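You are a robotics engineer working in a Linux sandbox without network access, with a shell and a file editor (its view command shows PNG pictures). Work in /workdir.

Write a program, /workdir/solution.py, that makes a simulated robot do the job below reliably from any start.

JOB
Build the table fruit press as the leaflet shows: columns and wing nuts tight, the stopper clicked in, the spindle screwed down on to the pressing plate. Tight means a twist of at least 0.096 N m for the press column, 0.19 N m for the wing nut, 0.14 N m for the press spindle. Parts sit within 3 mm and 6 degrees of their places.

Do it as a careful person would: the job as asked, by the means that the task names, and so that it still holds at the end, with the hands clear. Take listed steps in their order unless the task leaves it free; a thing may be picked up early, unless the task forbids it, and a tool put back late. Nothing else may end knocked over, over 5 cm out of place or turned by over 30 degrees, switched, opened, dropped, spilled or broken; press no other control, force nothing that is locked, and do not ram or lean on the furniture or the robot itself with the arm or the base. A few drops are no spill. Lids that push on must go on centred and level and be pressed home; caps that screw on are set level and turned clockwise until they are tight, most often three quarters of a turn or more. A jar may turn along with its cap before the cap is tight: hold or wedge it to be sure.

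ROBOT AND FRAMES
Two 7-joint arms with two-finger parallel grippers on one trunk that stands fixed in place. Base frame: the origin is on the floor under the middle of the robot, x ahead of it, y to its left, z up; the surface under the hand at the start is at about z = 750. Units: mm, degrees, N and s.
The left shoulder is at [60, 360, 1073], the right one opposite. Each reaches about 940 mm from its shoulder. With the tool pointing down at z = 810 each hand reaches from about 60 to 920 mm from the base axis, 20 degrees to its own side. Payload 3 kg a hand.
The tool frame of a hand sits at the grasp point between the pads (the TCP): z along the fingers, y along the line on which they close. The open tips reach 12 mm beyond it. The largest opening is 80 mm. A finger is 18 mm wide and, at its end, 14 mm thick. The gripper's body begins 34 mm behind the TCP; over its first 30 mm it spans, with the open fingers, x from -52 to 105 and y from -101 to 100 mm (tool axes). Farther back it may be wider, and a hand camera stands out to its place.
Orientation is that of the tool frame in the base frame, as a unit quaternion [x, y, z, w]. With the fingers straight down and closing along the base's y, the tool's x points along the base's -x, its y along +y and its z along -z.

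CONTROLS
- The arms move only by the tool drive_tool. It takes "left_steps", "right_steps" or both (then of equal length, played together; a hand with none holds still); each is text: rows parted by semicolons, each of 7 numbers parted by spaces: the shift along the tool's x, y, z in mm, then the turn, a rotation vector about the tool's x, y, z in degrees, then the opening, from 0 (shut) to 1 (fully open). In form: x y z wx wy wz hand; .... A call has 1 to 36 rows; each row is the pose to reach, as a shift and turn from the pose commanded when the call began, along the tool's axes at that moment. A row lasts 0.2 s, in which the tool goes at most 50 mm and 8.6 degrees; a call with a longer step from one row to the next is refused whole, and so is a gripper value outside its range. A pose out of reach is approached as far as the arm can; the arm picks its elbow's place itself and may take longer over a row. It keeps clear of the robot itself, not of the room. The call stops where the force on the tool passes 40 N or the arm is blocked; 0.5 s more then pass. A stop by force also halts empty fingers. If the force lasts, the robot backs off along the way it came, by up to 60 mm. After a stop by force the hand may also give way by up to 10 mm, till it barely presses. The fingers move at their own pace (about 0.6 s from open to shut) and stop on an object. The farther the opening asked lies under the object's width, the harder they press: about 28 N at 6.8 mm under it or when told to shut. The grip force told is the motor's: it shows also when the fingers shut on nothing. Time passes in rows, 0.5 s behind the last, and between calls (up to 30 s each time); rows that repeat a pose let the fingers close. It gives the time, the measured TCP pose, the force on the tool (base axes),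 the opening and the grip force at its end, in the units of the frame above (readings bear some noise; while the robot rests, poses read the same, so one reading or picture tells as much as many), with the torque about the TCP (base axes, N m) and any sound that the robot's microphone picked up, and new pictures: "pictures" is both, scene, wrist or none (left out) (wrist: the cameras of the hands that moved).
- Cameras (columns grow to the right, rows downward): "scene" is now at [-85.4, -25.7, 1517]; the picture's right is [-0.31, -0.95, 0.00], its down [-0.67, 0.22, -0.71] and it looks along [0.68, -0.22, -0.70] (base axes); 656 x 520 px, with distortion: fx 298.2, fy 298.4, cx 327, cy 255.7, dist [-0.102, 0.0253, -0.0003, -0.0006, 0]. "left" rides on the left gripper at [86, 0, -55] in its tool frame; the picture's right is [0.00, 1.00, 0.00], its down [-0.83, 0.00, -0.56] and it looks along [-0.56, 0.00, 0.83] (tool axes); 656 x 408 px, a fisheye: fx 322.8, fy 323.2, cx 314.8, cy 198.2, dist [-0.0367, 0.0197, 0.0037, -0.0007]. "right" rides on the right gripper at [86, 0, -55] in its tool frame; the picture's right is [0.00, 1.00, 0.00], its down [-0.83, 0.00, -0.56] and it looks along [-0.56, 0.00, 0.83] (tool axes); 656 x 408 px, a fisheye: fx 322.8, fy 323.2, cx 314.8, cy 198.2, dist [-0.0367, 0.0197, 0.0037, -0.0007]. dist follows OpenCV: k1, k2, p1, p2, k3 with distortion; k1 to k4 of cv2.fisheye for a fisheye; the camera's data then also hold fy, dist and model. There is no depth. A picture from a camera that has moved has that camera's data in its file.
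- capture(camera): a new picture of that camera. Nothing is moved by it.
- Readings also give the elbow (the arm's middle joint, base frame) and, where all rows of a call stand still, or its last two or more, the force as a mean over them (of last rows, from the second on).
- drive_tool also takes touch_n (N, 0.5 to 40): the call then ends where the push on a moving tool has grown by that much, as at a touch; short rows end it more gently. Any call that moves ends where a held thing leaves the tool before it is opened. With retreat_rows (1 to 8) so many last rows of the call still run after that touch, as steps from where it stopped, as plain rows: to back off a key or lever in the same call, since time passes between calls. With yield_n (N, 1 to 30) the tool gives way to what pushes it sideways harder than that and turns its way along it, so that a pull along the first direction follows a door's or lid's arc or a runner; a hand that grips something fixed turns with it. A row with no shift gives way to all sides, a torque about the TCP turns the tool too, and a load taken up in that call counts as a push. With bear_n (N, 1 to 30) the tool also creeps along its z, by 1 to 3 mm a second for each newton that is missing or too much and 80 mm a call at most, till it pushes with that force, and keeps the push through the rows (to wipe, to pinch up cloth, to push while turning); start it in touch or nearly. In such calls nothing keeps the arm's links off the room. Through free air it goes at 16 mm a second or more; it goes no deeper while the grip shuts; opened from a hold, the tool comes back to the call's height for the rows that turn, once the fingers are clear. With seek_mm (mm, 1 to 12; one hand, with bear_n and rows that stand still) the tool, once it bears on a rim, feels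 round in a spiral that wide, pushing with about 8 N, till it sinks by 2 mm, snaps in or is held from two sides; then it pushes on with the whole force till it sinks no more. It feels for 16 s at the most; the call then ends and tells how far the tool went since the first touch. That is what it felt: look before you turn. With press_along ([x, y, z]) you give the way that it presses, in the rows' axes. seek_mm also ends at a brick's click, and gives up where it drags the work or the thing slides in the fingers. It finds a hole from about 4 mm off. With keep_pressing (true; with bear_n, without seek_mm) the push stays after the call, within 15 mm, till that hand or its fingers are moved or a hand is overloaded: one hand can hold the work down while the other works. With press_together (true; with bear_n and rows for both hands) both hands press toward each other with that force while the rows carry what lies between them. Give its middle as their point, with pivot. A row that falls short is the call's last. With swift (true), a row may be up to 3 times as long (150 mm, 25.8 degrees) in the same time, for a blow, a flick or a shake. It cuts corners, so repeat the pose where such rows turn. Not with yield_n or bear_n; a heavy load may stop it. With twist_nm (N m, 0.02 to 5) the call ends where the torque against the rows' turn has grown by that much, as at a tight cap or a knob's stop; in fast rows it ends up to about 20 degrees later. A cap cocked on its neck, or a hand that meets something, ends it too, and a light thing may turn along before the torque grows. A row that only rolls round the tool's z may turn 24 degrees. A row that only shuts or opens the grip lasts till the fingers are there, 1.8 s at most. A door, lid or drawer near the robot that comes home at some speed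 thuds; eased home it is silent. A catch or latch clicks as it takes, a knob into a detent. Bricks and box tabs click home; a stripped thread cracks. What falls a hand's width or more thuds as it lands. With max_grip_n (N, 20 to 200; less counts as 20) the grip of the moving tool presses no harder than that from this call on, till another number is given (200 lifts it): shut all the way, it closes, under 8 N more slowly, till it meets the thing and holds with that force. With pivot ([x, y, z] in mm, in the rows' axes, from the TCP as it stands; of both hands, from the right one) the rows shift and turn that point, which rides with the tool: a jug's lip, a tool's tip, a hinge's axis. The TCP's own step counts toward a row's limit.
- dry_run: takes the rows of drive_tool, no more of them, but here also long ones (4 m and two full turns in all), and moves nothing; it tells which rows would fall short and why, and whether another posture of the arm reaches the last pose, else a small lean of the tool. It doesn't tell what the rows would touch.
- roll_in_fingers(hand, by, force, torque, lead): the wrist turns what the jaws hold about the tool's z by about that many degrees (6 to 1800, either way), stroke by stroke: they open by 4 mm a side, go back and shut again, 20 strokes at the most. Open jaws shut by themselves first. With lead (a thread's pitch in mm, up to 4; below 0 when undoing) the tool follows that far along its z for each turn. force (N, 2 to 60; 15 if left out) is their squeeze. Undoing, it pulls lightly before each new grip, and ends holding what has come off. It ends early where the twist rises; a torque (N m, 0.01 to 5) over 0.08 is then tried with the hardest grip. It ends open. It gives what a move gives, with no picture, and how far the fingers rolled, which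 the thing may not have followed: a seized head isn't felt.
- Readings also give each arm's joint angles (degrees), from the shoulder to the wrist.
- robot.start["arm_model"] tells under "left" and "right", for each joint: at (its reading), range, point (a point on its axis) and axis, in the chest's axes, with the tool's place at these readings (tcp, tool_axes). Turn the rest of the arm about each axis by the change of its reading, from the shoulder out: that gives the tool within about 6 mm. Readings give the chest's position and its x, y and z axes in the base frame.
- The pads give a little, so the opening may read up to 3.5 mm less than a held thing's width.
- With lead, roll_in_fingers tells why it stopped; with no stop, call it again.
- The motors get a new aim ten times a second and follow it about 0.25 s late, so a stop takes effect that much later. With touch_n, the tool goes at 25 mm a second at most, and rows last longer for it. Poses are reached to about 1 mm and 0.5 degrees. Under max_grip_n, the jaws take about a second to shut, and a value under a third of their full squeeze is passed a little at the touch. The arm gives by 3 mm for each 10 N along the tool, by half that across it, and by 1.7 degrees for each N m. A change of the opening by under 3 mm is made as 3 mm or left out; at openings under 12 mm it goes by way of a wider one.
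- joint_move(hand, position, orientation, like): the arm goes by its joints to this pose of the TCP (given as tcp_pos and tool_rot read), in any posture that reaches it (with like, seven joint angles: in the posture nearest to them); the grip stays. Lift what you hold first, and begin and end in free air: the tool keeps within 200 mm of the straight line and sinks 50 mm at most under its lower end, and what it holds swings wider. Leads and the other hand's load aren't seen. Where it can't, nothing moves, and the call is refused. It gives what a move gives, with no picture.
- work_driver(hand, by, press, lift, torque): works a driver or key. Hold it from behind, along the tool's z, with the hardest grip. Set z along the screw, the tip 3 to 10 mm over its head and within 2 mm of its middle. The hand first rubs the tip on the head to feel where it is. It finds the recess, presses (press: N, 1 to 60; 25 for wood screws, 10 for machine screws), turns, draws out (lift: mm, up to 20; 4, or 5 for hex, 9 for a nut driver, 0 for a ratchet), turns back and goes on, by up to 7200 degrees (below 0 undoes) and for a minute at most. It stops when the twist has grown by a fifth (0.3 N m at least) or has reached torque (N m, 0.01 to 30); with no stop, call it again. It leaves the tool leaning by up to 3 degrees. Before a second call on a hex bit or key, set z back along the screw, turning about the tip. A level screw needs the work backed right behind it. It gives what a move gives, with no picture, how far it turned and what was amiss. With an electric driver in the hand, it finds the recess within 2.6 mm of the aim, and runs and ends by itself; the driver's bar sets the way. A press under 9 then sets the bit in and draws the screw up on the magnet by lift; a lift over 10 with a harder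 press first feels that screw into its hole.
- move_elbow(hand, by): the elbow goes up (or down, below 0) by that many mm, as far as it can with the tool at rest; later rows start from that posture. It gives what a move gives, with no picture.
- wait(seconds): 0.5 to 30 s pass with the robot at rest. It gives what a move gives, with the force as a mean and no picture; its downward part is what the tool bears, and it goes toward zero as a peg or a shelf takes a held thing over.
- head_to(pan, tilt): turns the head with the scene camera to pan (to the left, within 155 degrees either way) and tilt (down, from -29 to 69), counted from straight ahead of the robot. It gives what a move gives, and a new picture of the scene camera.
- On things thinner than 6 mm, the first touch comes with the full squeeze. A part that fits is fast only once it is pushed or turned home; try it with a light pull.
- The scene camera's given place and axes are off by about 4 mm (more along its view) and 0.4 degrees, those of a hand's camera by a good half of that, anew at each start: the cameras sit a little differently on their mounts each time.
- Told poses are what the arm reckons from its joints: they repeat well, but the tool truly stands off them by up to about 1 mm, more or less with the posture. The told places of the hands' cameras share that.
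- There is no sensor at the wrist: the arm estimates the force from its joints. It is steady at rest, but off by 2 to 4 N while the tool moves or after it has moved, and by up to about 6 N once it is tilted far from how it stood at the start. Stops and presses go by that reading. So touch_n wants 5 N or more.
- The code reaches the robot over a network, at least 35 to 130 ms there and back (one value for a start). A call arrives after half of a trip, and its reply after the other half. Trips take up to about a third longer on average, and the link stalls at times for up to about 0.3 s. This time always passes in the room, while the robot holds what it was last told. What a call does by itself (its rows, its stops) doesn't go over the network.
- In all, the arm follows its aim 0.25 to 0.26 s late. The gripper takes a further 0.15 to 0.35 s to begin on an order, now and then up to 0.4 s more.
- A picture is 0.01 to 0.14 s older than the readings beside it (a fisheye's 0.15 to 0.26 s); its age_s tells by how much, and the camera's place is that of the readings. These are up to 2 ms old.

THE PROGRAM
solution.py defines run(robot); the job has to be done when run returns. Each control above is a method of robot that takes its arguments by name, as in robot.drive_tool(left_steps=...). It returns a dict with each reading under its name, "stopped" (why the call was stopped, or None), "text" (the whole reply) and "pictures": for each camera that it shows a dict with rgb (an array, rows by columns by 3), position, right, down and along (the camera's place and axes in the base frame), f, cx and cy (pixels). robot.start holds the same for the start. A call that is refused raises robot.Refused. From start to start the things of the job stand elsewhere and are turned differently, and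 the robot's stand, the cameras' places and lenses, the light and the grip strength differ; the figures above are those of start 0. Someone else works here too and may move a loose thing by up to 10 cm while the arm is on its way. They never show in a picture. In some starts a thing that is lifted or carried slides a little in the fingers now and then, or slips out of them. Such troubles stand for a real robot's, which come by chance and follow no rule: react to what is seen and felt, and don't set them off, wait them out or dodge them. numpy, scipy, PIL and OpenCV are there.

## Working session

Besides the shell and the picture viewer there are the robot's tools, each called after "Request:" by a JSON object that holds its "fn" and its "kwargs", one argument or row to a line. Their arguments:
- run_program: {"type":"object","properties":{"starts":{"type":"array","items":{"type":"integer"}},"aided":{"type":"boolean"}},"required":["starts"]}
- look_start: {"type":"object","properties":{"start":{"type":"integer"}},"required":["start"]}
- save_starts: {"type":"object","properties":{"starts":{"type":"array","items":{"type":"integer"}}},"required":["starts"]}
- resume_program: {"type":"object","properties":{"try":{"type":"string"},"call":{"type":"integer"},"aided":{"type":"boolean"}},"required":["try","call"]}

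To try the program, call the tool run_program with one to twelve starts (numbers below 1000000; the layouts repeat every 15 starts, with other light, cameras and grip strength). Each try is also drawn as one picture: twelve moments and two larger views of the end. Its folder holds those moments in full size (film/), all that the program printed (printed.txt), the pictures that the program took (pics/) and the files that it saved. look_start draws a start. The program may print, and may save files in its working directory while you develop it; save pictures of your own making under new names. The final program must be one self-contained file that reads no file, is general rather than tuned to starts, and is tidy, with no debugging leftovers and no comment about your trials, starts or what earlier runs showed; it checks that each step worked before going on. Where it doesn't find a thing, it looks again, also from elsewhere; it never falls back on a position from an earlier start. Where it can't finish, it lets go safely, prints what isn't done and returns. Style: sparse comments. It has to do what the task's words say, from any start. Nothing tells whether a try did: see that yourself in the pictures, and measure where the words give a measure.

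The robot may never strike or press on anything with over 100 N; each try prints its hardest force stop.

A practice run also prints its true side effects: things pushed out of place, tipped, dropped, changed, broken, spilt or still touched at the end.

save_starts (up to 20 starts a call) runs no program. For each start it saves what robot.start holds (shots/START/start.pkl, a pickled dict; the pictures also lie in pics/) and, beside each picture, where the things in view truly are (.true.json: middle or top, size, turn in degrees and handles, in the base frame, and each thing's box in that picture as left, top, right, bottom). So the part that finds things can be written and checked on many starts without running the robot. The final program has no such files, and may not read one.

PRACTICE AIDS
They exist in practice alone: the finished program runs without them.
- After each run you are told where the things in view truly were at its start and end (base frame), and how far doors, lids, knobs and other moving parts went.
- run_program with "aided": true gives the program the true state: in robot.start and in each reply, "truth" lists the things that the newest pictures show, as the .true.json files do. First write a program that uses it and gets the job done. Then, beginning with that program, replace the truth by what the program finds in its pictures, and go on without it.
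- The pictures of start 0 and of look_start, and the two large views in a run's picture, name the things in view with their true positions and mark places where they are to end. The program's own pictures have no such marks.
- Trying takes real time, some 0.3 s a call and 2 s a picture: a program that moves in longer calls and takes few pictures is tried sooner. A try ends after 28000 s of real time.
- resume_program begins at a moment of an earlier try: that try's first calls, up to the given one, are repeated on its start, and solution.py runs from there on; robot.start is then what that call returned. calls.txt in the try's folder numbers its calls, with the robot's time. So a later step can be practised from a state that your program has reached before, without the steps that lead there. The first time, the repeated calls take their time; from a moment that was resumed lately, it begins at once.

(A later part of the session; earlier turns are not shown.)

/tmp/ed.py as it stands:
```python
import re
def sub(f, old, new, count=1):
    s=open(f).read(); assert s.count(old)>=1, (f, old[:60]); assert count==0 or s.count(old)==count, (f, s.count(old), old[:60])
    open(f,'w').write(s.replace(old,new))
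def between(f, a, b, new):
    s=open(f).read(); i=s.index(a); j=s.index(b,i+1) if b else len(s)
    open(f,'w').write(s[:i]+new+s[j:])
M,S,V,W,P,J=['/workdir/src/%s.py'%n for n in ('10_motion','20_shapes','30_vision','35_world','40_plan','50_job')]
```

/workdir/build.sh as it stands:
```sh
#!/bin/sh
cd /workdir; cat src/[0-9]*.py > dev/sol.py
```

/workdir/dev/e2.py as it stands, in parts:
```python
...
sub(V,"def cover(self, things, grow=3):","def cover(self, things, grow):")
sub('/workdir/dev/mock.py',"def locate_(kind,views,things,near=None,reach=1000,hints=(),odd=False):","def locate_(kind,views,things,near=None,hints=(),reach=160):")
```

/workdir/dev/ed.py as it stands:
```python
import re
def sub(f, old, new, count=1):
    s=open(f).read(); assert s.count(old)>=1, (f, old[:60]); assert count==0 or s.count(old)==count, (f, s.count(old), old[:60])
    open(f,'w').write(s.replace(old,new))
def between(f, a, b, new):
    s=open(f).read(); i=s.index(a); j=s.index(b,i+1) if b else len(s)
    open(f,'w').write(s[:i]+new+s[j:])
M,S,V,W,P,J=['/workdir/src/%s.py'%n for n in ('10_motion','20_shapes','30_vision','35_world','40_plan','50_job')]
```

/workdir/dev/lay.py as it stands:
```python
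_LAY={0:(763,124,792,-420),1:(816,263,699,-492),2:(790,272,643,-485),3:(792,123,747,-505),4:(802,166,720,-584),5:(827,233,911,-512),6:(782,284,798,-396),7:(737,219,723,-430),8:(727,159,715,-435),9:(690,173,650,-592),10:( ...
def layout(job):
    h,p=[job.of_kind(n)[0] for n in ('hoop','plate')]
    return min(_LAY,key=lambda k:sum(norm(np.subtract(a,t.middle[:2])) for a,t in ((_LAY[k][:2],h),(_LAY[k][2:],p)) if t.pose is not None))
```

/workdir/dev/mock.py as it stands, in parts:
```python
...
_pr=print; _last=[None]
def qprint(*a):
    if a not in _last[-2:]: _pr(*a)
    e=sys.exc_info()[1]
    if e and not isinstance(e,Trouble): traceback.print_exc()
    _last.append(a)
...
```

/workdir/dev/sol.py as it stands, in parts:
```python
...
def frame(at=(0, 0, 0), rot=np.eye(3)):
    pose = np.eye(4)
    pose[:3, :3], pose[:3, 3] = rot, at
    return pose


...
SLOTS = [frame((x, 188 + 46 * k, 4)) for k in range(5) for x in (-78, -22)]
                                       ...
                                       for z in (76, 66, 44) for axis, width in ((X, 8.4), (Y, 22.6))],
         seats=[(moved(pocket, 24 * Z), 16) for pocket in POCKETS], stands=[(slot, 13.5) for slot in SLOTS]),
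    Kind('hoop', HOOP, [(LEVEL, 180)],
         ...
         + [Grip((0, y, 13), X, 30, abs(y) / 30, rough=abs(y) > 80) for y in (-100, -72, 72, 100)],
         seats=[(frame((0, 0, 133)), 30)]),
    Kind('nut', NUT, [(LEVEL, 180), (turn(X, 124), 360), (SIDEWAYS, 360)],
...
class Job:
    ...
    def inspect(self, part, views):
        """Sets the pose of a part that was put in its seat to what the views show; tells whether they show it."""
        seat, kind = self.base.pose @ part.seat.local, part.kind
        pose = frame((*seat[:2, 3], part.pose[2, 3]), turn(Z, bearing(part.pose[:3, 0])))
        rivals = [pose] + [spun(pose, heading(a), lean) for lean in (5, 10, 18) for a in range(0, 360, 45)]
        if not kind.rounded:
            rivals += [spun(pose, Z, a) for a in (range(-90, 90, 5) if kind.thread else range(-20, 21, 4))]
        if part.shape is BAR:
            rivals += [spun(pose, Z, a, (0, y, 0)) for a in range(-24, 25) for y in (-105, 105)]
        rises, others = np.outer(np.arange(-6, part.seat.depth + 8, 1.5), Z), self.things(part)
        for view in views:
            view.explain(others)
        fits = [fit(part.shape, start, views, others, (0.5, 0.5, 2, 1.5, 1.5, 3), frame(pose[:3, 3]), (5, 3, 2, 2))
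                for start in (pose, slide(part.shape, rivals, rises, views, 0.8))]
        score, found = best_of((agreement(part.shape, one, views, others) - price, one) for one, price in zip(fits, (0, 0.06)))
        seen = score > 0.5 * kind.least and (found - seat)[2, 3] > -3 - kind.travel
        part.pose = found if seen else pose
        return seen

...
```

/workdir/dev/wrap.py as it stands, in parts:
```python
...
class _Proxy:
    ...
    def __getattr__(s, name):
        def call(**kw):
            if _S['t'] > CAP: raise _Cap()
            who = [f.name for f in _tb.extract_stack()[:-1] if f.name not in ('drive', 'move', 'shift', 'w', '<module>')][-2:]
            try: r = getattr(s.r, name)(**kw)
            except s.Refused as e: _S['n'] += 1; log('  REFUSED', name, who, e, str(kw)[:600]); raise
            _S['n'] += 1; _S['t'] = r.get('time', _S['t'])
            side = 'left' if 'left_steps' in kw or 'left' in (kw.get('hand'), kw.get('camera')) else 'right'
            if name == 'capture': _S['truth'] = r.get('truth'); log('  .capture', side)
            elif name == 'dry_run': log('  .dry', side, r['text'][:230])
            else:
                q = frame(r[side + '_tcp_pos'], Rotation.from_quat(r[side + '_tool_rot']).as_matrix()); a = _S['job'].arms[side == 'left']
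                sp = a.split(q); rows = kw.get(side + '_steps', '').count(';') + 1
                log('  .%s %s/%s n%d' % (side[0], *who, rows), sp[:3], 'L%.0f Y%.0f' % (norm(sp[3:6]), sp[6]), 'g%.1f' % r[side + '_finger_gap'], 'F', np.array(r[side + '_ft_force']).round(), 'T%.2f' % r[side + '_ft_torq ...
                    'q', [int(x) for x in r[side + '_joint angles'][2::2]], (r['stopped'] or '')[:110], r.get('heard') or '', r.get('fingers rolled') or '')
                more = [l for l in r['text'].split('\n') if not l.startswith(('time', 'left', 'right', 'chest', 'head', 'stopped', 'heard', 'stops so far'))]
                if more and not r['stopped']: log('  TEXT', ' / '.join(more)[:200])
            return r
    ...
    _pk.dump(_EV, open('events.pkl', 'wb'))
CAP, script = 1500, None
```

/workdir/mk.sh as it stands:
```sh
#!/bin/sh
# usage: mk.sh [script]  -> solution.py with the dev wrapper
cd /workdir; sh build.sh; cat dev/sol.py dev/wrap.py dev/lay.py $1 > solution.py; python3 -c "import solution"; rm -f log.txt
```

```bash
cd /workdir/dev && python3 - <<'EOF'
from ed import *
sub(J,"seen = score > 0.5 * kind.least and","seen = score > min(0.5 * kind.least, 0.12) and")
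sub(W,"stands=[(slot, 13.5) for slot in SLOTS]),","stands=[(slot, 13.5) for slot in SLOTS], least=0.34),")
sub(W,"seats=[(frame((0, 0, 133)), 30)]),","seats=[(frame((0, 0, 133)), 30)], least=0.4),")
sub('/workdir/dev/mock.py',"    if a not in _last[-2:]: _pr(*a)","    if a not in _last[-2:] or 'built' in a[0]: _pr(*a)")
EOF
sh ../build.sh; (timeout 575 python3 mock.py 1 2 3 4 6 7 > /tmp/a.txt 2>&1 &  timeout 575 python3 mock.py 8 9 10 11 12 13 > /tmp/b.txt 2>&1; wait; cat /tmp/a.txt /tmp/b.txt | grep -v " slat \| column \| hoop \| plate " | cut -c1-150)
```

```text
== layout 1
  47 stopper r c10.0   [ 803 -217  777] lean11 yaw  86 -> spot[ 497 -556  765] lean11 yaw-150 grip[-0.  7. 33.] o12 17.2s
  70 stopper r c4.7   [ 496 -556  767] lean41 yaw  30 -> seat[567 -59 814] lean45 yaw   0 grip[ 0.  8. 34.] o12 0.6s
   (joint move) left  ['attempt', 'advance', 'plan']
   (joint move) left  ['attempt', 'advance', 'plan']
 465 bar     r c3.2   [ 780 -131  787] lean 0 yaw  90 -> seat[ 630 -131  910] lean 0 yaw  90 grip[  0. -72.  16.] o12 0.6s
 485 nut     r c0.2   [ 677 -310  775] lean 0 yaw  88 -> seat[630  45 933] lean 0 yaw  90 grip[ 0.  0. 14.] o12 0.3s
   (joint move) right  ['attempt', 'advance', 'plan']
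 592 nut     r c1.7   [ 743 -300  775] lean 0 yaw  -5 -> seat[ 630 -164  933] lean 0 yaw  45 grip[ 0.  0. 14.] o12 0.3s
 690 spindle r c13.9 R [ 483 -429  776] lean 2 yaw  76 -> spot[ 512 -518  774] lean11 yaw -25 grip[ 5. -7. 46.] o12 9.7s
   HIT spindle fixed3 2.0 call 381 ['transfer', 'pick', 'fingers', 'drive']
 710 spindle r c7.7 R [ 514 -518  766] lean41 yaw -30 -> stand[ 615 -372  810] lean45 yaw  90 grip[-0. -8. 47.] o12 0.7s
 729 spindle r c0.1   [ 615 -364  838] lean 0 yaw   0 -> seat[630 -59 972] lean 0 yaw  75 grip[ 0.  0. 75.] o12 0.2s
The press is built.
sim 819 calls 445 pics 111 cpu 94 MB 191
== layout 2
  46 stopper r c9.0   [ 729 -338  778] lean34 yaw -80 -> seat[ 554 -108  819] lean52 yaw -15 grip[-0.  6. 38.] o12 0.5s
   (joint move) right  ['attempt', 'advance', 'plan']
   (joint move) left  ['attempt', 'advance', 'plan']
   (joint move) left  ['attempt', 'advance', 'plan']
 446 bar     r c3.2   [ 781 -182  788] lean 0 yaw  90 -> seat[ 631 -182  911] lean 0 yaw  90 grip[  0. -72.  16.] o12 0.7s
 466 nut     r c1.6   [ 793 -283  776] lean 0 yaw  56 -> seat[ 631 -215  933] lean 0 yaw  60 grip[ 0.  0. 14.] o12 0.3s
 564 nut     r c0.2   [ 786 -431  775] lean 0 yaw   0 -> seat[631  -5 933] lean 0 yaw  90 grip[ 0.  0. 14.] o12 0.3s
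 665 spindle r c17.6 R [ 554 -261  777] lean18 yaw   8 -> spot[ 666 -345  777] lean18 yaw 149 grip[ 1.  9. 20.] o7 2.8s
 688 spindle r c7.6 R [ 689 -359  778] lean41 yaw -30 -> stand[ 615 -423  810] lean45 yaw  90 grip[-0.  8. 47.] o12 0.7s
 706 spindle r c0.1   [ 615 -415  839] lean 0 yaw  -0 -> seat[ 631 -110  973] lean 0 yaw  75 grip[ 0.  0. 75.] o12 0.2s
The press is built.
sim 796 calls 429 pics 106 cpu 45 MB 191
== layout 3
  47 stopper r c9.2   [ 812 -327  776] lean 4 yaw 125 -> spot[ 497 -621  763] lean 4 yaw  30 grip[-0.  5. 32.] o12 15.2s
  67 stopper r c4.4   [ 496 -622  767] lean41 yaw  30 -> seat[ 566 -160  814] lean45 yaw   0 grip[-0.  8. 34.] o12 0.6s
 447 bar     r c3.2   [ 779 -231  787] lean 0 yaw  90 -> seat[ 629 -232  910] lean 0 yaw  90 grip[  0. -72.  16.] o12 0.7s
 469 nut     r c7.5 R [ 491 -231  781] lean 7 yaw 157 -> spot[ 517 -388  781] lean 7 yaw  60 grip[19.  0. 20.] o12 9.4s
 490 nut     r c0.1   [ 507 -405  775] lean 0 yaw  60 -> seat[629 -55 933] lean 0 yaw  75 grip[ 0.  0. 14.] o12 0.3s
 591 nut     r c1.7   [ 557 -320  775] lean 0 yaw  85 -> seat[ 629 -265  933] lean 0 yaw  45 grip[ 0.  0. 14.] o12 0.3s
 689 spindle r c11.8 R [ 726 -365  777] lean12 yaw -17 -> spot[ 785 -443  776] lean11 yaw  60 grip[-0.  7. 44.] o12 5.3s
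 710 spindle r c7.7 R [ 784 -445  778] lean41 yaw-120 -> stand[ 615 -473  810] lean45 yaw  90 grip[ 0.  8. 47.] o12 0.8s== layout 8
  48 stopper r c14.3 R [ 720 -264  779] lean34 yaw 100 -> spot[ 514 -594  767] lean34 yaw  30 grip[-0. 10. 12.] o11 11.1s
  70 stopper r c4.4   [ 495 -605  767] lean41 yaw  30 -> seat[ 566 -109  814] lean45 yaw   0 grip[-0.  8. 34.] o12 0.5s
 450 bar     r c3.3   [ 779 -180  787] lean 8 yaw  90 -> seat[ 629 -181  910] lean 7 yaw  90 grip[  0. -72.  16.] o12 0.6s
 470 nut     r c1.5   [ 559 -472  775] lean 0 yaw  37 -> seat[ 629 -214  933] lean 0 yaw  45 grip[ 0.  0. 14.] o7 0.3s
   (joint move) right  ['attempt', 'advance', 'plan']
 575 nut     r c0.2   [ 807 -415  775] lean 0 yaw  60 -> seat[629  -4 933] lean 0 yaw 120 grip[ 0.  0. 14.] o12 0.3s
 675 spindle r c14.4 R [ 667 -376  779] lean 3 yaw  12 -> spot[ 712 -472  779] lean 3 yaw 151 grip[-28.   3.  72.] o12 4.2s
 696 spindle r c7.7 R [ 749 -464  778] lean34 yaw  60 -> stand[ 620 -419  809] lean53 yaw -45 grip[ 0.  8. 46.] o12 0.6s
 713 spindle r c0.1   [ 614 -413  838] lean 0 yaw  45 -> seat[ 629 -109  972] lean 0 yaw  75 grip[ 0.  0. 75.] o12 0.2s
The press is built.
sim 803 calls 439 pics 111 cpu 71 MB 189
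== layout 9
  46 stopper r c7.1   [ 523 -465  778] lean26 yaw 141 -> seat[ 553 -157  818] lean60 yaw 150 grip[ 0.  7. 38.] o12 0.5s
   (joint move) left  ['travel', 'park', 'go']
 429 bar     r c3.4   [ 779 -232  788] lean 8 yaw  90 -> seat[ 630 -232  911] lean 7 yaw  90 grip[  0. -72.  16.] o12 0.7s
 450 nut     r c2.2   [ 490 -253  775] lean 0 yaw  92 -> seat[630 -55 933] lean 0 yaw  75 grip[ 0.  0. 14.] o12 0.3s
   (joint move) right  ['attempt', 'advance', 'plan']
 555 nut     r c0.2   [ 770 -395  775] lean 0 yaw 123 -> seat[ 630 -265  933] lean 0 yaw  60 grip[ 0.  0. 14.] o12 0.3s
 655 spindle r c12.1 R [ 763 -536  776] lean 0 yaw  44 -> spot[ 749 -506  779] lean 9 yaw 119 grip[ 1.  9. 45.] o12 6.7s
   HIT spindle fixed1 4.4 call 365 ['transfer', 'pick', 'fingers', 'drive']
   HIT hand fixed1 1.2 call 370 ['transfer', 'let_go', 'fingers', 'drive']
 674 spindle r c7.6 R [ 749 -504  778] lean41 yaw 120 -> stand[ 614 -473  810] lean45 yaw  90 grip[-0.  8. 47.] o12 0.7s
 692 spindle r c0.1   [ 614 -465  839] lean 0 yaw   0 -> seat[ 630 -160  973] lean 0 yaw  60 grip[ 0.  0. 75.] o12 0.2s
The press is built.
sim 783 calls 429 pics 107 cpu 53 MB 189
== layout 10
  49 stopper l c9.6   [ 462 -413  770] lean36 yaw -73 -> seat[548 -65 817] lean53 yaw-156 grip[-5. 10. 38.] o12 0.7s
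   (joint move) left  ['attempt', 'advance', 'plan']
 442 bar     r c3.2   [ 780 -132  787] lean 0 yaw  90 -> seat[ 629 -132  909] lean 0 yaw  90 grip[  0. -72.  16.] o12 0.6s
 462 nut     r c0.8   [ 649 -331  775] lean 0 yaw  96 -> seat[ 629 -165  932] lean 0 yaw  45 grip[ 0.  0. 14.] o12 0.3s
 561 nut     r c0.2   [ 655 -405  775] lean 0 yaw  92 -> seat[629  44 932] lean 0 yaw  60 grip[ 0.  0. 14.] o12 0.3s
 661 spindle r c13.7 R [ 493 -211  776] lean 5 yaw -14 -> spot[ 682 -407  778] lean12 yaw  90 grip[-0.  9. 36.] o12 22.4s
 684 spindle r c7.7 R [ 682 -417  778] lean33 yaw  90 -> stand[ 620 -371  809] lean53 yaw -45 grip[ 0.  8. 46.] o12 0.7s
 703 spindle r c0.1   [ 614 -365  838] lean 0 yaw  45 -> seat[629 -60 971] lean 0 yaw  75 grip[ 0.  0. 75.] o12 0.2s
The press is built.
sim 792 calls 427 pics 106 cpu 86 MB 189
== layout 11
  46 stopper r c10.6 R [ 580 -547  764] lean 4 yaw  48 -> spot[ 570 -491  776] lean 4 yaw -30 grip[-0.  7. 14.] o11 13.9s
```

```bash
cd /workdir && sed -i 's/^CAP, script = 1500/CAP, script = 1700/' dev/wrap.py && sed -i "s/\[int(x) for x in r\[side + '_joint angles'\]\[2::2\]\]/[int(x) for x in r[side + '_joint angles']]/" dev/wrap.py && sh mk.sh && rm -rf src_run019 && cp -r src src_run019; cd dev && (nohup python3 -u mock.py 4 6 7 11 12 13 > /tmp/c.txt 2>&1 &)
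```

```text
(no output)
```

Request:
{"fn": "run_program", "kwargs": {
  "starts": [200,215,195,209,202,206,208,207,196,204,205,198]
}}

```text
start 200: the program ran to its end; ended at 1702 s after 853 calls; force stops 0; side effects: tp nut1 on the floor; picture: runs/019_start200/film.png
truly, at the start (base frame, mm): basket slat middle [652.0, 212.0, 808.0], turned 0.0 degrees; basket slat middle [652.0, 166.0, 808.0], turned 0.0 degrees; basket slat middle [652.0, 120.0, 808.0], turned 0.0 degrees; basket slat middle [652.0, 74.0, 808.0], turned 0.0 degrees; basket slat middle [652.0, 28.0, 808.0], turned 0.0 degrees; basket slat middle [708.0, 212.0, 808.0], turned 0.0 degrees; basket slat middle [708.0, 166.0, 808.0], turned 0.0 degrees; basket slat middle [708.0, 120.0, 808.0], turned 0.0 degrees; basket slat middle [708.0, 74.0, 808.0], turned 0.0 degrees; basket slat middle [708.0, 28.0, 808.0], turned 0.0 degrees; basket hoop middle [827.0, 233.0, 771.0], turned 142.0 degrees; pressing plate middle [911.0, -512.0, 811.0], turned -164.0 degrees; cross bar middle [880.0, -160.0, 783.0], turned -90.0 degrees; drain stopper middle [750.0, -530.0, 770.0], turned -110.0 degrees; press column middle [715.0, -350.0, 825.0], turned -90.0 degrees; press column middle [780.0, -350.0, 825.0], turned -90.0 degrees
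truly, at the end (base frame, mm): basket slat middle [690.0, -189.0, 828.0], turned 35.0 degrees; basket slat middle [690.0, -131.0, 828.0], turned -36.0 degrees; basket slat middle [771.0, -131.0, 828.0], turned 36.0 degrees; basket slat middle [746.0, -113.0, 828.0], turned -108.0 degrees; basket slat middle [771.0, -190.0, 828.0], turned -36.0 degrees; basket slat middle [681.0, -160.0, 828.0], turned 0.0 degrees; basket slat middle [715.0, -112.0, 828.0], turned 108.0 degrees; basket slat middle [781.0, -160.0, 828.0], turned 0.0 degrees; basket slat middle [746.0, -208.0, 828.0], turned -72.0 degrees; basket slat middle [715.0, -208.0, 828.0], turned 71.0 degrees; basket hoop middle [732.0, -160.0, 864.0], turned 90.0 degrees; pressing plate middle [731.0, -160.0, 835.0], turned 93.0 degrees; cross bar middle [732.0, -161.0, 907.0], turned -90.0 degrees; drain stopper middle [660.0, -160.0, 799.0], turned 136.0 degrees; press column middle [731.0, -55.0, 862.0], turned -60.0 degrees; press column middle [730.0, -265.0, 862.0], turned -75.0 degrees
775 nut: the fingers did not shut on it
1155 nut: it is no longer where it was
1396 nut: it is not to be found
1701 time cap

start 215: the program ran to its end; ended at 1325 s after 857 calls; force stops 0; side effects: none; picture: runs/019_start215/film.png
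truly, at the start (base frame, mm): basket slat middle [652.0, 212.0, 808.0], turned 0.0 degrees; basket slat middle [652.0, 166.0, 808.0], turned 0.0 degrees; basket slat middle [652.0, 120.0, 808.0], turned 0.0 degrees; basket slat middle [652.0, 74.0, 808.0], turned 0.0 degrees; basket slat middle [652.0, 28.0, 808.0], turned 0.0 degrees; basket slat middle [708.0, 212.0, 808.0], turned 0.0 degrees; basket slat middle [708.0, 166.0, 808.0], turned 0.0 degrees; basket slat middle [708.0, 120.0, 808.0], turned 0.0 degrees; basket slat middle [708.0, 74.0, 808.0], turned 0.0 degrees; basket slat middle [708.0, 28.0, 808.0], turned 0.0 degrees; basket hoop middle [827.0, 233.0, 771.0], turned 142.0 degrees; pressing plate middle [911.0, -512.0, 811.0], turned -164.0 degrees; cross bar middle [880.0, -160.0, 783.0], turned -90.0 degrees; drain stopper middle [751.0, -529.0, 770.0], turned -110.0 degrees; press column middle [715.0, -350.0, 825.0], turned -90.0 degrees; press column middle [780.0, -350.0, 825.0], turned -90.0 degrees
truly, at the end (base frame, mm): basket slat middle [716.0, -111.0, 828.0], turned 108.0 degrees; basket slat middle [747.0, -111.0, 828.0], turned -108.0 degrees; basket slat middle [781.0, -158.0, 828.0], turned 0.0 degrees; basket slat middle [747.0, -206.0, 828.0], turned -72.0 degrees; basket slat middle [772.0, -188.0, 828.0], turned -36.0 degrees; basket slat middle [681.0, -158.0, 828.0], turned 0.0 degrees; basket slat middle [691.0, -188.0, 828.0], turned 36.0 degrees; basket slat middle [691.0, -129.0, 828.0], turned -36.0 degrees; basket slat middle [772.0, -129.0, 828.0], turned 36.0 degrees; basket slat middle [716.0, -206.0, 828.0], turned 72.0 degrees; basket hoop middle [732.0, -158.0, 864.0], turned 90.0 degrees; pressing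 plate middle [732.0, -157.0, 835.0], turned 112.0 degrees; cross bar middle [730.0, -159.0, 907.0], turned -90.0 degrees; drain stopper middle [660.0, -159.0, 799.0], turned 135.0 degrees; press column middle [731.0, -54.0, 862.0], turned -60.0 degrees; press column middle [731.0, -264.0, 862.0], turned -75.0 degrees
381 slat: it left the fingers
399 slat: no hand gets at it
420 slat: no hand gets at it
1094 spindle: no hand gets at it
1142 spindle: it left the fingers
1324 The press is built.

start 195: the program ran to its end; ended at 371 s after 236 calls; force stops 0; side effects: none; picture: runs/019_start195/film.png
truly, at the start (base frame, mm): basket slat middle [552.0, 162.0, 808.0], turned 0.0 degrees; basket slat middle [552.0, 116.0, 808.0], turned 0.0 degrees; basket slat middle [552.0, 70.0, 808.0], turned 0.0 degrees; basket slat middle [552.0, 24.0, 808.0], turned 0.0 degrees; basket slat middle [552.0, -22.0, 808.0], turned 0.0 degrees; basket slat middle [608.0, 162.0, 808.0], turned 0.0 degrees; basket slat middle [608.0, 116.0, 808.0], turned 0.0 degrees; basket slat middle [608.0, 70.0, 808.0], turned 0.0 degrees; basket slat middle [608.0, 24.0, 808.0], turned 0.0 degrees; basket slat middle [608.0, -22.0, 808.0], turned 0.0 degrees; basket hoop middle [763.0, 124.0, 771.0], turned -133.0 degrees; pressing plate middle [792.0, -420.0, 811.0], turned -8.0 degrees; cross bar middle [780.0, -210.0, 783.0], turned -90.0 degrees; drain stopper middle [513.0, -365.0, 770.0], turned -148.0 degrees; press column middle [615.0, -400.0, 825.0], turned -90.0 degrees; press column middle [680.0, -400.0, 825.0], turned -90.0 degrees
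truly, at the end (base frame, mm): basket slat middle [552.0, 162.0, 808.0], turned 0.0 degrees; basket slat middle [552.0, 116.0, 808.0], turned 0.0 degrees; basket slat middle [552.0, 70.0, 808.0], turned 0.0 degrees; basket slat middle [552.0, 24.0, 808.0], turned 0.0 degrees; basket slat middle [552.0, -22.0, 808.0], turned 0.0 degrees; basket slat middle [608.0, 162.0, 808.0], turned 0.0 degrees; basket slat middle [608.0, 116.0, 808.0], turned 0.0 degrees; basket slat middle [608.0, 70.0, 808.0], turned 0.0 degrees; basket slat middle [608.0, 24.0, 808.0], turned 0.0 degrees; basket slat middle [608.0, -22.0, 808.0], turned 0.0 degrees; basket hoop middle [763.0, 124.0, 771.0], turned -133.0 degrees; pressing plate middle [792.0, -420.0, 811.0], turned -8.0 degrees; cross bar middle [780.0, -210.0, 783.0], turned -90.0 degrees; drain stopper middle [527.0, -558.0, 771.0], turned -127.0 degrees; press column middle [615.0, -400.0, 825.0], turned -90.0 degrees; press column middle [680.0, -400.0, 825.0], turned -90.0 degrees
107 stopper: it left the fingers
156 stopper: the spindle can not be moved
177 stopper: the spindle can not be moved
197 stopper: the spindle can not be moved
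218 stopper: the spindle can not be moved
238 stopper: the spindle can not be moved
259 stopper: the spindle can not be moved
280 stopper: the spindle can not be moved
301 stopper: the spindle can not be moved
322 stopper: the spindle can not be moved
343 stopper: the spindle can not be moved
365 stopper: the spindle can not be moved
368 Stopped: the stopper could not be mounted
371 Not done: stopper, column, column, slat, slat, slat, slat, slat, slat, slat, slat, slat, slat, hoop, plate, bar, nut, nut, spindle

start 209: the program ran to its end; ended at 1255 s after 788 calls; force stops 0; side effects: none; picture: runs/019_start209/film.png
truly, at the start (base frame, mm): basket slat middle [602.0, 212.0, 808.0], turned 0.0 degrees; basket slat middle [602.0, 166.0, 808.0], turned 0.0 degrees; basket slat middle [602.0, 120.0, 808.0], turned 0.0 degrees; basket slat middle [602.0, 74.0, 808.0], turned 0.0 degrees; basket slat middle [602.0, 28.0, 808.0], turned 0.0 degrees; basket slat middle [658.0, 212.0, 808.0], turned 0.0 degrees; basket slat middle [658.0, 166.0, 808.0], turned 0.0 degrees; basket slat middle [658.0, 120.0, 808.0], turned 0.0 degrees; basket slat middle [658.0, 74.0, 808.0], turned 0.0 degrees; basket slat middle [658.0, 28.0, 808.0], turned 0.0 degrees; basket hoop middle [829.0, 198.0, 771.0], turned 163.0 degrees; pressing plate middle [809.0, -532.0, 811.0], turned 23.0 degrees; cross bar middle [830.0, -160.0, 783.0], turned -90.0 degrees; drain stopper middle [731.0, -387.0, 770.0], turned -3.0 degrees; press column middle [665.0, -350.0, 825.0], turned -90.0 degrees; press column middle [730.0, -350.0, 825.0], turned -90.0 degrees
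truly, at the end (base frame, mm): basket slat middle [639.0, -189.0, 828.0], turned 36.0 degrees; basket slat middle [729.0, -160.0, 828.0], turned 0.0 degrees; basket slat middle [719.0, -189.0, 828.0], turned -36.0 degrees; basket slat middle [695.0, -112.0, 828.0], turned -108.0 degrees; basket slat middle [664.0, -112.0, 828.0], turned 108.0 degrees; basket slat middle [629.0, -160.0, 828.0], turned -1.0 degrees; basket slat middle [639.0, -130.0, 828.0], turned 144.0 degrees; basket slat middle [719.0, -130.0, 828.0], turned 36.0 degrees; basket slat middle [694.0, -207.0, 828.0], turned -72.0 degrees; basket slat middle [664.0, -207.0, 828.0], turned 72.0 degrees; basket hoop middle [680.0, -160.0, 864.0], turned 90.0 degrees; pressing plate middle [679.0, -159.0, 835.0], turned 51.0 degrees; cross bar middle [679.0, -159.0, 907.0], turned -90.0 degrees; drain stopper middle [608.0, -159.0, 799.0], turned 15.0 degrees; press column middle [680.0, -55.0, 862.0], turned -60.0 degrees; press column middle [679.0, -265.0, 862.0], turned -132.0 degrees
280 column: it left the fingers
746 nut: the fingers met something
1254 The press is built.

start 202: the program ran to its end; ended at 1118 s after 747 calls; force stops 0; side effects: none; picture: runs/019_start202/film.png
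truly, at the start (base frame, mm): basket slat middle [552.0, 312.0, 808.0], turned 0.0 degrees; basket slat middle [552.0, 266.0, 808.0], turned 0.0 degrees; basket slat middle [552.0, 220.0, 808.0], turned 0.0 degrees; basket slat middle [552.0, 174.0, 808.0], turned 0.0 degrees; basket slat middle [552.0, 128.0, 808.0], turned 0.0 degrees; basket slat middle [608.0, 312.0, 808.0], turned 0.0 degrees; basket slat middle [608.0, 266.0, 808.0], turned 0.0 degrees; basket slat middle [608.0, 220.0, 808.0], turned 0.0 degrees; basket slat middle [608.0, 174.0, 808.0], turned 0.0 degrees; basket slat middle [608.0, 128.0, 808.0], turned 0.0 degrees; basket hoop middle [737.0, 219.0, 771.0], turned -44.0 degrees; pressing plate middle [723.0, -430.0, 811.0], turned -177.0 degrees; cross bar middle [780.0, -60.0, 783.0], turned -90.0 degrees; drain stopper middle [722.0, -283.0, 770.0], turned -7.0 degrees; press column middle [615.0, -250.0, 825.0], turned -90.0 degrees; press column middle [680.0, -250.0, 825.0], turned -90.0 degrees
truly, at the end (base frame, mm): basket slat middle [670.0, -88.0, 828.0], turned -36.0 degrees; basket slat middle [670.0, -30.0, 828.0], turned 37.0 degrees; basket slat middle [615.0, -12.0, 828.0], turned -72.0 degrees; basket slat middle [614.0, -106.0, 828.0], turned -108.0 degrees; basket slat middle [580.0, -59.0, 828.0], turned 0.0 degrees; basket slat middle [589.0, -88.0, 828.0], turned 36.0 degrees; basket slat middle [589.0, -30.0, 828.0], turned 143.0 degrees; basket slat middle [645.0, -107.0, 828.0], turned -72.0 degrees; basket slat middle [645.0, -12.0, 828.0], turned -108.0 degrees; basket hoop middle [630.0, -60.0, 864.0], turned 90.0 degrees; pressing plate middle [629.0, -59.0, 835.0], turned -148.0 degrees; cross bar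 middle [629.0, -60.0, 907.0], turned -90.0 degrees; drain stopper middle [559.0, -59.0, 799.0], turned 14.0 degrees; press column middle [630.0, -164.0, 862.0], turned -75.0 degrees; press column middle [630.0, 46.0, 862.0], turned -75.0 degrees; wing nut middle [630.0, 46.0, 922.0], turned -108.0 degrees
1117 The press is built.

start 206: the program ran to its end; ended at 1110 s after 729 calls; force stops 0; side effects: none; picture: runs/019_start206/film.png
truly, at the start (base frame, mm): basket slat middle [552.0, 262.0, 808.0], turned 0.0 degrees; basket slat middle [552.0, 216.0, 808.0], turned 0.0 degrees; basket slat middle [552.0, 170.0, 808.0], turned 0.0 degrees; basket slat middle [552.0, 124.0, 808.0], turned 0.0 degrees; basket slat middle [552.0, 78.0, 808.0], turned 0.0 degrees; basket slat middle [608.0, 262.0, 808.0], turned 0.0 degrees; basket slat middle [608.0, 216.0, 808.0], turned 0.0 degrees; basket slat middle [608.0, 170.0, 808.0], turned 0.0 degrees; basket slat middle [608.0, 124.0, 808.0], turned 0.0 degrees; basket slat middle [608.0, 78.0, 808.0], turned 0.0 degrees; basket hoop middle [825.0, 237.0, 771.0], turned -124.0 degrees; pressing plate middle [723.0, -419.0, 811.0], turned -151.0 degrees; cross bar middle [780.0, -110.0, 783.0], turned -90.0 degrees; drain stopper middle [587.0, -544.0, 758.0], turned -58.0 degrees; press column middle [615.0, -300.0, 825.0], turned -90.0 degrees; press column middle [680.0, -300.0, 825.0], turned -90.0 degrees
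truly, at the end (base frame, mm): basket slat middle [588.0, -140.0, 828.0], turned 36.0 degrees; basket slat middle [588.0, -81.0, 828.0], turned 144.0 degrees; basket slat middle [644.0, -63.0, 828.0], turned 72.0 degrees; basket slat middle [613.0, -63.0, 828.0], turned -72.0 degrees; basket slat middle [645.0, -159.0, 828.0], turned -72.0 degrees; basket slat middle [579.0, -111.0, 828.0], turned 0.0 degrees; basket slat middle [679.0, -111.0, 828.0], turned 0.0 degrees; basket slat middle [613.0, -158.0, 828.0], turned -108.0 degrees; basket slat middle [669.0, -140.0, 828.0], turned -36.0 degrees; basket slat middle [669.0, -82.0, 828.0], turned -144.0 degrees; basket hoop middle [629.0, -112.0, 864.0], turned -90.0 degrees; pressing plate middle [628.0, -111.0, 835.0], turned -135.0 degrees; cross bar middle [629.0, -110.0, 907.0], turned -90.0 degrees; drain stopper middle [558.0, -111.0, 799.0], turned 15.0 degrees; press column middle [629.0, -216.0, 862.0], turned -74.0 degrees; press column middle [629.0, -6.0, 862.0], turned -70.0 degrees
1110 The press is built.

start 208: the program ran to its end; ended at 968 s after 665 calls; force stops 0; side effects: none; picture: runs/019_start208/film.png
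truly, at the start (base frame, mm): basket slat middle [602.0, 362.0, 808.0], turned 0.0 degrees; basket slat middle [602.0, 316.0, 808.0], turned 0.0 degrees; basket slat middle [602.0, 270.0, 808.0], turned 0.0 degrees; basket slat middle [602.0, 224.0, 808.0], turned 0.0 degrees; basket slat middle [602.0, 178.0, 808.0], turned 0.0 degrees; basket slat middle [658.0, 362.0, 808.0], turned 0.0 degrees; basket slat middle [658.0, 316.0, 808.0], turned 0.0 degrees; basket slat middle [658.0, 270.0, 808.0], turned 0.0 degrees; basket slat middle [658.0, 224.0, 808.0], turned 0.0 degrees; basket slat middle [658.0, 178.0, 808.0], turned 0.0 degrees; basket hoop middle [838.0, 385.0, 768.0], turned -88.0 degrees; pressing plate middle [658.0, -410.0, 811.0], turned 10.0 degrees; cross bar middle [830.0, -10.0, 783.0], turned -90.0 degrees; drain stopper middle [516.0, 66.0, 758.0], turned 159.0 degrees; press column middle [665.0, -200.0, 825.0], turned -90.0 degrees; press column middle [730.0, -200.0, 825.0], turned -90.0 degrees
truly, at the end (base frame, mm): basket slat middle [730.0, -10.0, 828.0], turned 0.0 degrees; basket slat middle [639.0, 20.0, 828.0], turned 144.0 degrees; basket slat middle [695.0, 37.0, 828.0], turned 72.0 degrees; basket slat middle [664.0, -57.0, 828.0], turned -108.0 degrees; basket slat middle [720.0, 19.0, 828.0], turned 36.0 degrees; basket slat middle [630.0, -10.0, 828.0], turned 0.0 degrees; basket slat middle [720.0, -39.0, 828.0], turned -36.0 degrees; basket slat middle [639.0, -40.0, 828.0], turned 36.0 degrees; basket slat middle [664.0, 38.0, 828.0], turned -72.0 degrees; basket slat middle [695.0, -57.0, 828.0], turned -72.0 degrees; basket hoop middle [680.0, -10.0, 864.0], turned -90.0 degrees; pressing plate middle [679.0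, -9.0, 835.0], turned 26.0 degrees; cross bar middle [680.0, -10.0, 907.0], turned -90.0 degrees; drain stopper middle [609.0, -10.0, 799.0], turned -132.0 degrees; press column middle [680.0, -115.0, 862.0], turned -75.0 degrees; press column middle [680.0, 95.0, 862.0], turned -74.0 degrees
967 The press is built.

start 207: the program ran to its end; ended at 1073 s after 686 calls; force stops 0; side effects: none; picture: runs/019_start207/film.png
truly, at the start (base frame, mm): basket slat middle [552.0, 312.0, 808.0], turned 0.0 degrees; basket slat middle [552.0, 266.0, 808.0], turned 0.0 degrees; basket slat middle [552.0, 220.0, 808.0], turned 0.0 degrees; basket slat middle [552.0, 174.0, 808.0], turned 0.0 degrees; basket slat middle [552.0, 128.0, 808.0], turned 0.0 degrees; basket slat middle [608.0, 312.0, 808.0], turned 0.0 degrees; basket slat middle [608.0, 266.0, 808.0], turned 0.0 degrees; basket slat middle [608.0, 220.0, 808.0], turned 0.0 degrees; basket slat middle [608.0, 174.0, 808.0], turned 0.0 degrees; basket slat middle [608.0, 128.0, 808.0], turned 0.0 degrees; basket hoop middle [752.0, 245.0, 771.0], turned 78.0 degrees; pressing plate middle [793.0, -280.0, 811.0], turned -74.0 degrees; cross bar middle [780.0, -60.0, 783.0], turned -90.0 degrees; drain stopper middle [825.0, -50.0, 767.0], turned 14.0 degrees; press column middle [615.0, -250.0, 825.0], turned -90.0 degrees; press column middle [680.0, -250.0, 825.0], turned -90.0 degrees
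truly, at the end (base frame, mm): basket slat middle [681.0, -60.0, 828.0], turned 0.0 degrees; basket slat middle [672.0, -89.0, 828.0], turned -36.0 degrees; basket slat middle [616.0, -107.0, 828.0], turned -108.0 degrees; basket slat middle [672.0, -30.0, 828.0], turned 36.0 degrees; basket slat middle [616.0, -12.0, 828.0], turned 108.0 degrees; basket slat middle [581.0, -60.0, 828.0], turned 0.0 degrees; basket slat middle [591.0, -89.0, 828.0], turned 36.0 degrees; basket slat middle [591.0, -31.0, 828.0], turned 144.0 degrees; basket slat middle [646.0, -12.0, 828.0], turned 72.0 degrees; basket slat middle [647.0, -107.0, 828.0], turned -72.0 degrees; basket hoop middle [631.0, -60.0, 864.0], turned 90.0 degrees; pressing plate middle [633.0, -61.0, 835.0], turned -61.0 degrees; cross bar middle [632.0, -59.0, 907.0], turned -90.0 degrees; drain stopper middle [560.0, -60.0, 799.0], turned -53.0 degrees; press column middle [631.0, -165.0, 862.0], turned -75.0 degrees; press column middle [631.0, 45.0, 862.0], turned -74.0 degrees
1073 The press is built.

start 196: the program ran to its end; ended at 1156 s after 721 calls; force stops 0; side effects: none; picture: runs/019_start196/film.png
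truly, at the start (base frame, mm): basket slat middle [552.0, 312.0, 808.0], turned 0.0 degrees; basket slat middle [552.0, 266.0, 808.0], turned 0.0 degrees; basket slat middle [552.0, 220.0, 808.0], turned 0.0 degrees; basket slat middle [552.0, 174.0, 808.0], turned 0.0 degrees; basket slat middle [552.0, 128.0, 808.0], turned 0.0 degrees; basket slat middle [608.0, 312.0, 808.0], turned 0.0 degrees; basket slat middle [608.0, 266.0, 808.0], turned 0.0 degrees; basket slat middle [608.0, 220.0, 808.0], turned 0.0 degrees; basket slat middle [608.0, 174.0, 808.0], turned 0.0 degrees; basket slat middle [608.0, 128.0, 808.0], turned 0.0 degrees; basket hoop middle [816.0, 263.0, 771.0], turned -120.0 degrees; pressing plate middle [699.0, -492.0, 807.0], turned 157.0 degrees; cross bar middle [780.0, -60.0, 783.0], turned -90.0 degrees; drain stopper middle [802.0, -231.0, 770.0], turned -19.0 degrees; press column middle [615.0, -250.0, 825.0], turned -90.0 degrees; press column middle [680.0, -250.0, 825.0], turned -90.0 degrees
truly, at the end (base frame, mm): basket slat middle [680.0, -59.0, 828.0], turned 0.0 degrees; basket slat middle [670.0, -89.0, 828.0], turned -36.0 degrees; basket slat middle [670.0, -30.0, 828.0], turned 36.0 degrees; basket slat middle [615.0, -12.0, 828.0], turned 108.0 degrees; basket slat middle [645.0, -12.0, 828.0], turned 72.0 degrees; basket slat middle [580.0, -59.0, 828.0], turned -1.0 degrees; basket slat middle [590.0, -89.0, 828.0], turned 36.0 degrees; basket slat middle [590.0, -30.0, 828.0], turned 144.0 degrees; basket slat middle [614.0, -107.0, 828.0], turned -108.0 degrees; basket slat middle [645.0, -107.0, 828.0], turned -72.0 degrees; basket hoop middle [630.0, -60.0, 864.0], turned -90.0 degrees; pressing plate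 middle [630.0, -60.0, 835.0], turned 154.0 degrees; cross bar middle [629.0, -60.0, 907.0], turned -90.0 degrees; drain stopper middle [559.0, -59.0, 799.0], turned 14.0 degrees; press column middle [630.0, -164.0, 862.0], turned -70.0 degrees; press column middle [630.0, 46.0, 862.0], turned -64.0 degrees
1156 The press is built.

start 204: the program ran to its end; ended at 958 s after 662 calls; force stops 0; side effects: none; picture: runs/019_start204/film.png
truly, at the start (base frame, mm): basket slat middle [552.0, 212.0, 808.0], turned 0.0 degrees; basket slat middle [552.0, 166.0, 808.0], turned 0.0 degrees; basket slat middle [552.0, 120.0, 808.0], turned 0.0 degrees; basket slat middle [552.0, 74.0, 808.0], turned 0.0 degrees; basket slat middle [552.0, 28.0, 808.0], turned 0.0 degrees; basket slat middle [608.0, 212.0, 808.0], turned 0.0 degrees; basket slat middle [608.0, 166.0, 808.0], turned 0.0 degrees; basket slat middle [608.0, 120.0, 808.0], turned 0.0 degrees; basket slat middle [608.0, 74.0, 808.0], turned 0.0 degrees; basket slat middle [608.0, 28.0, 808.0], turned 0.0 degrees; basket hoop middle [690.0, 173.0, 771.0], turned 0.0 degrees; pressing plate middle [650.0, -592.0, 807.0], turned 13.0 degrees; cross bar middle [780.0, -160.0, 783.0], turned -90.0 degrees; drain stopper middle [510.0, -454.0, 770.0], turned -146.0 degrees; press column middle [615.0, -350.0, 825.0], turned -90.0 degrees; press column middle [680.0, -350.0, 825.0], turned -90.0 degrees
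truly, at the end (base frame, mm): basket slat middle [590.0, -189.0, 828.0], turned 36.0 degrees; basket slat middle [671.0, -130.0, 828.0], turned 36.0 degrees; basket slat middle [671.0, -189.0, 828.0], turned -36.0 degrees; basket slat middle [616.0, -112.0, 828.0], turned 108.0 degrees; basket slat middle [647.0, -112.0, 828.0], turned -108.0 degrees; basket slat middle [581.0, -159.0, 828.0], turned 0.0 degrees; basket slat middle [681.0, -159.0, 828.0], turned 0.0 degrees; basket slat middle [591.0, -130.0, 828.0], turned -36.0 degrees; basket slat middle [646.0, -207.0, 828.0], turned -72.0 degrees; basket slat middle [616.0, -207.0, 828.0], turned 72.0 degrees; basket hoop middle [631.0, -160.0, 864.0], turned -90.0 degrees; pressing plate middle [632.0, -159.0, 835.0], turned 7.0 degrees; cross bar middle [631.0, -160.0, 907.0], turned -91.0 degrees; drain stopper middle [560.0, -159.0, 799.0], turned 14.0 degrees; press column middle [631.0, -54.0, 862.0], turned -60.0 degrees; press column middle [631.0, -264.0, 862.0], turned -75.0 degrees
958 The press is built.

start 205: the program ran to its end; ended at 1127 s after 720 calls; force stops 0; side effects: none; picture: runs/019_start205/film.png
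truly, at the start (base frame, mm): basket slat middle [552.0, 312.0, 808.0], turned 0.0 degrees; basket slat middle [552.0, 266.0, 808.0], turned 0.0 degrees; basket slat middle [552.0, 220.0, 808.0], turned 0.0 degrees; basket slat middle [552.0, 174.0, 808.0], turned 0.0 degrees; basket slat middle [552.0, 128.0, 808.0], turned 0.0 degrees; basket slat middle [608.0, 312.0, 808.0], turned 0.0 degrees; basket slat middle [608.0, 266.0, 808.0], turned 0.0 degrees; basket slat middle [608.0, 220.0, 808.0], turned 0.0 degrees; basket slat middle [608.0, 174.0, 808.0], turned 0.0 degrees; basket slat middle [608.0, 128.0, 808.0], turned 0.0 degrees; basket hoop middle [756.0, 310.0, 771.0], turned 47.0 degrees; pressing plate middle [777.0, -326.0, 811.0], turned 8.0 degrees; cross bar middle [780.0, -60.0, 783.0], turned -90.0 degrees; drain stopper middle [473.0, -429.0, 758.0], turned -162.0 degrees; press column middle [615.0, -250.0, 825.0], turned -90.0 degrees; press column middle [680.0, -250.0, 825.0], turned -90.0 degrees
truly, at the end (base frame, mm): basket slat middle [679.0, -59.0, 828.0], turned 0.0 degrees; basket slat middle [670.0, -88.0, 828.0], turned -36.0 degrees; basket slat middle [645.0, -12.0, 828.0], turned 72.0 degrees; basket slat middle [645.0, -107.0, 828.0], turned 108.0 degrees; basket slat middle [670.0, -30.0, 828.0], turned 36.0 degrees; basket slat middle [579.0, -59.0, 828.0], turned 0.0 degrees; basket slat middle [589.0, -89.0, 828.0], turned 36.0 degrees; basket slat middle [589.0, -30.0, 828.0], turned 144.0 degrees; basket slat middle [614.0, -12.0, 828.0], turned -72.0 degrees; basket slat middle [614.0, -107.0, 828.0], turned 72.0 degrees; basket hoop middle [630.0, -60.0, 864.0], turned 90.0 degrees; pressing plate middle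 [629.0, -58.0, 835.0], turned 21.0 degrees; cross bar middle [630.0, -60.0, 907.0], turned -90.0 degrees; drain stopper middle [559.0, -60.0, 799.0], turned 119.0 degrees; press column middle [630.0, -164.0, 862.0], turned -68.0 degrees; press column middle [629.0, 46.0, 862.0], turned -68.0 degrees
1127 The press is built.

start 198: the program ran to its end; ended at 1146 s after 725 calls; force stops 0; side effects: none; picture: runs/019_start198/film.png
truly, at the start (base frame, mm): basket slat middle [552.0, 212.0, 808.0], turned 0.0 degrees; basket slat middle [552.0, 166.0, 808.0], turned 0.0 degrees; basket slat middle [552.0, 120.0, 808.0], turned 0.0 degrees; basket slat middle [552.0, 74.0, 808.0], turned 0.0 degrees; basket slat middle [552.0, 28.0, 808.0], turned 0.0 degrees; basket slat middle [608.0, 212.0, 808.0], turned 0.0 degrees; basket slat middle [608.0, 166.0, 808.0], turned 0.0 degrees; basket slat middle [608.0, 120.0, 808.0], turned 0.0 degrees; basket slat middle [608.0, 74.0, 808.0], turned 0.0 degrees; basket slat middle [608.0, 28.0, 808.0], turned 0.0 degrees; basket hoop middle [792.0, 123.0, 771.0], turned 2.0 degrees; pressing plate middle [747.0, -505.0, 811.0], turned -152.0 degrees; cross bar middle [780.0, -160.0, 783.0], turned -90.0 degrees; drain stopper middle [806.0, -318.0, 770.0], turned 50.0 degrees; press column middle [615.0, -350.0, 825.0], turned -90.0 degrees; press column middle [680.0, -350.0, 825.0], turned -90.0 degrees
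truly, at the end (base frame, mm): basket slat middle [679.0, -159.0, 828.0], turned 0.0 degrees; basket slat middle [614.0, -207.0, 828.0], turned -108.0 degrees; basket slat middle [614.0, -112.0, 828.0], turned -72.0 degrees; basket slat middle [670.0, -130.0, 828.0], turned 36.0 degrees; basket slat middle [670.0, -188.0, 828.0], turned -36.0 degrees; basket slat middle [580.0, -159.0, 828.0], turned 0.0 degrees; basket slat middle [590.0, -188.0, 828.0], turned 36.0 degrees; basket slat middle [589.0, -130.0, 828.0], turned 144.0 degrees; basket slat middle [645.0, -111.0, 828.0], turned -108.0 degrees; basket slat middle [645.0, -207.0, 828.0], turned -72.0 degrees; basket hoop middle [631.0, -159.0, 864.0], turned 90.0 degrees; pressing plate middle [630.0, -158.0, 835.0], turned -129.0 degrees; cross bar middle [629.0, -158.0, 907.0], turned -90.0 degrees; drain stopper middle [559.0, -159.0, 799.0], turned -12.0 degrees; press column middle [630.0, -54.0, 862.0], turned -60.0 degrees; press column middle [630.0, -264.0, 862.0], turned -75.0 degrees
1145 The press is built.
```

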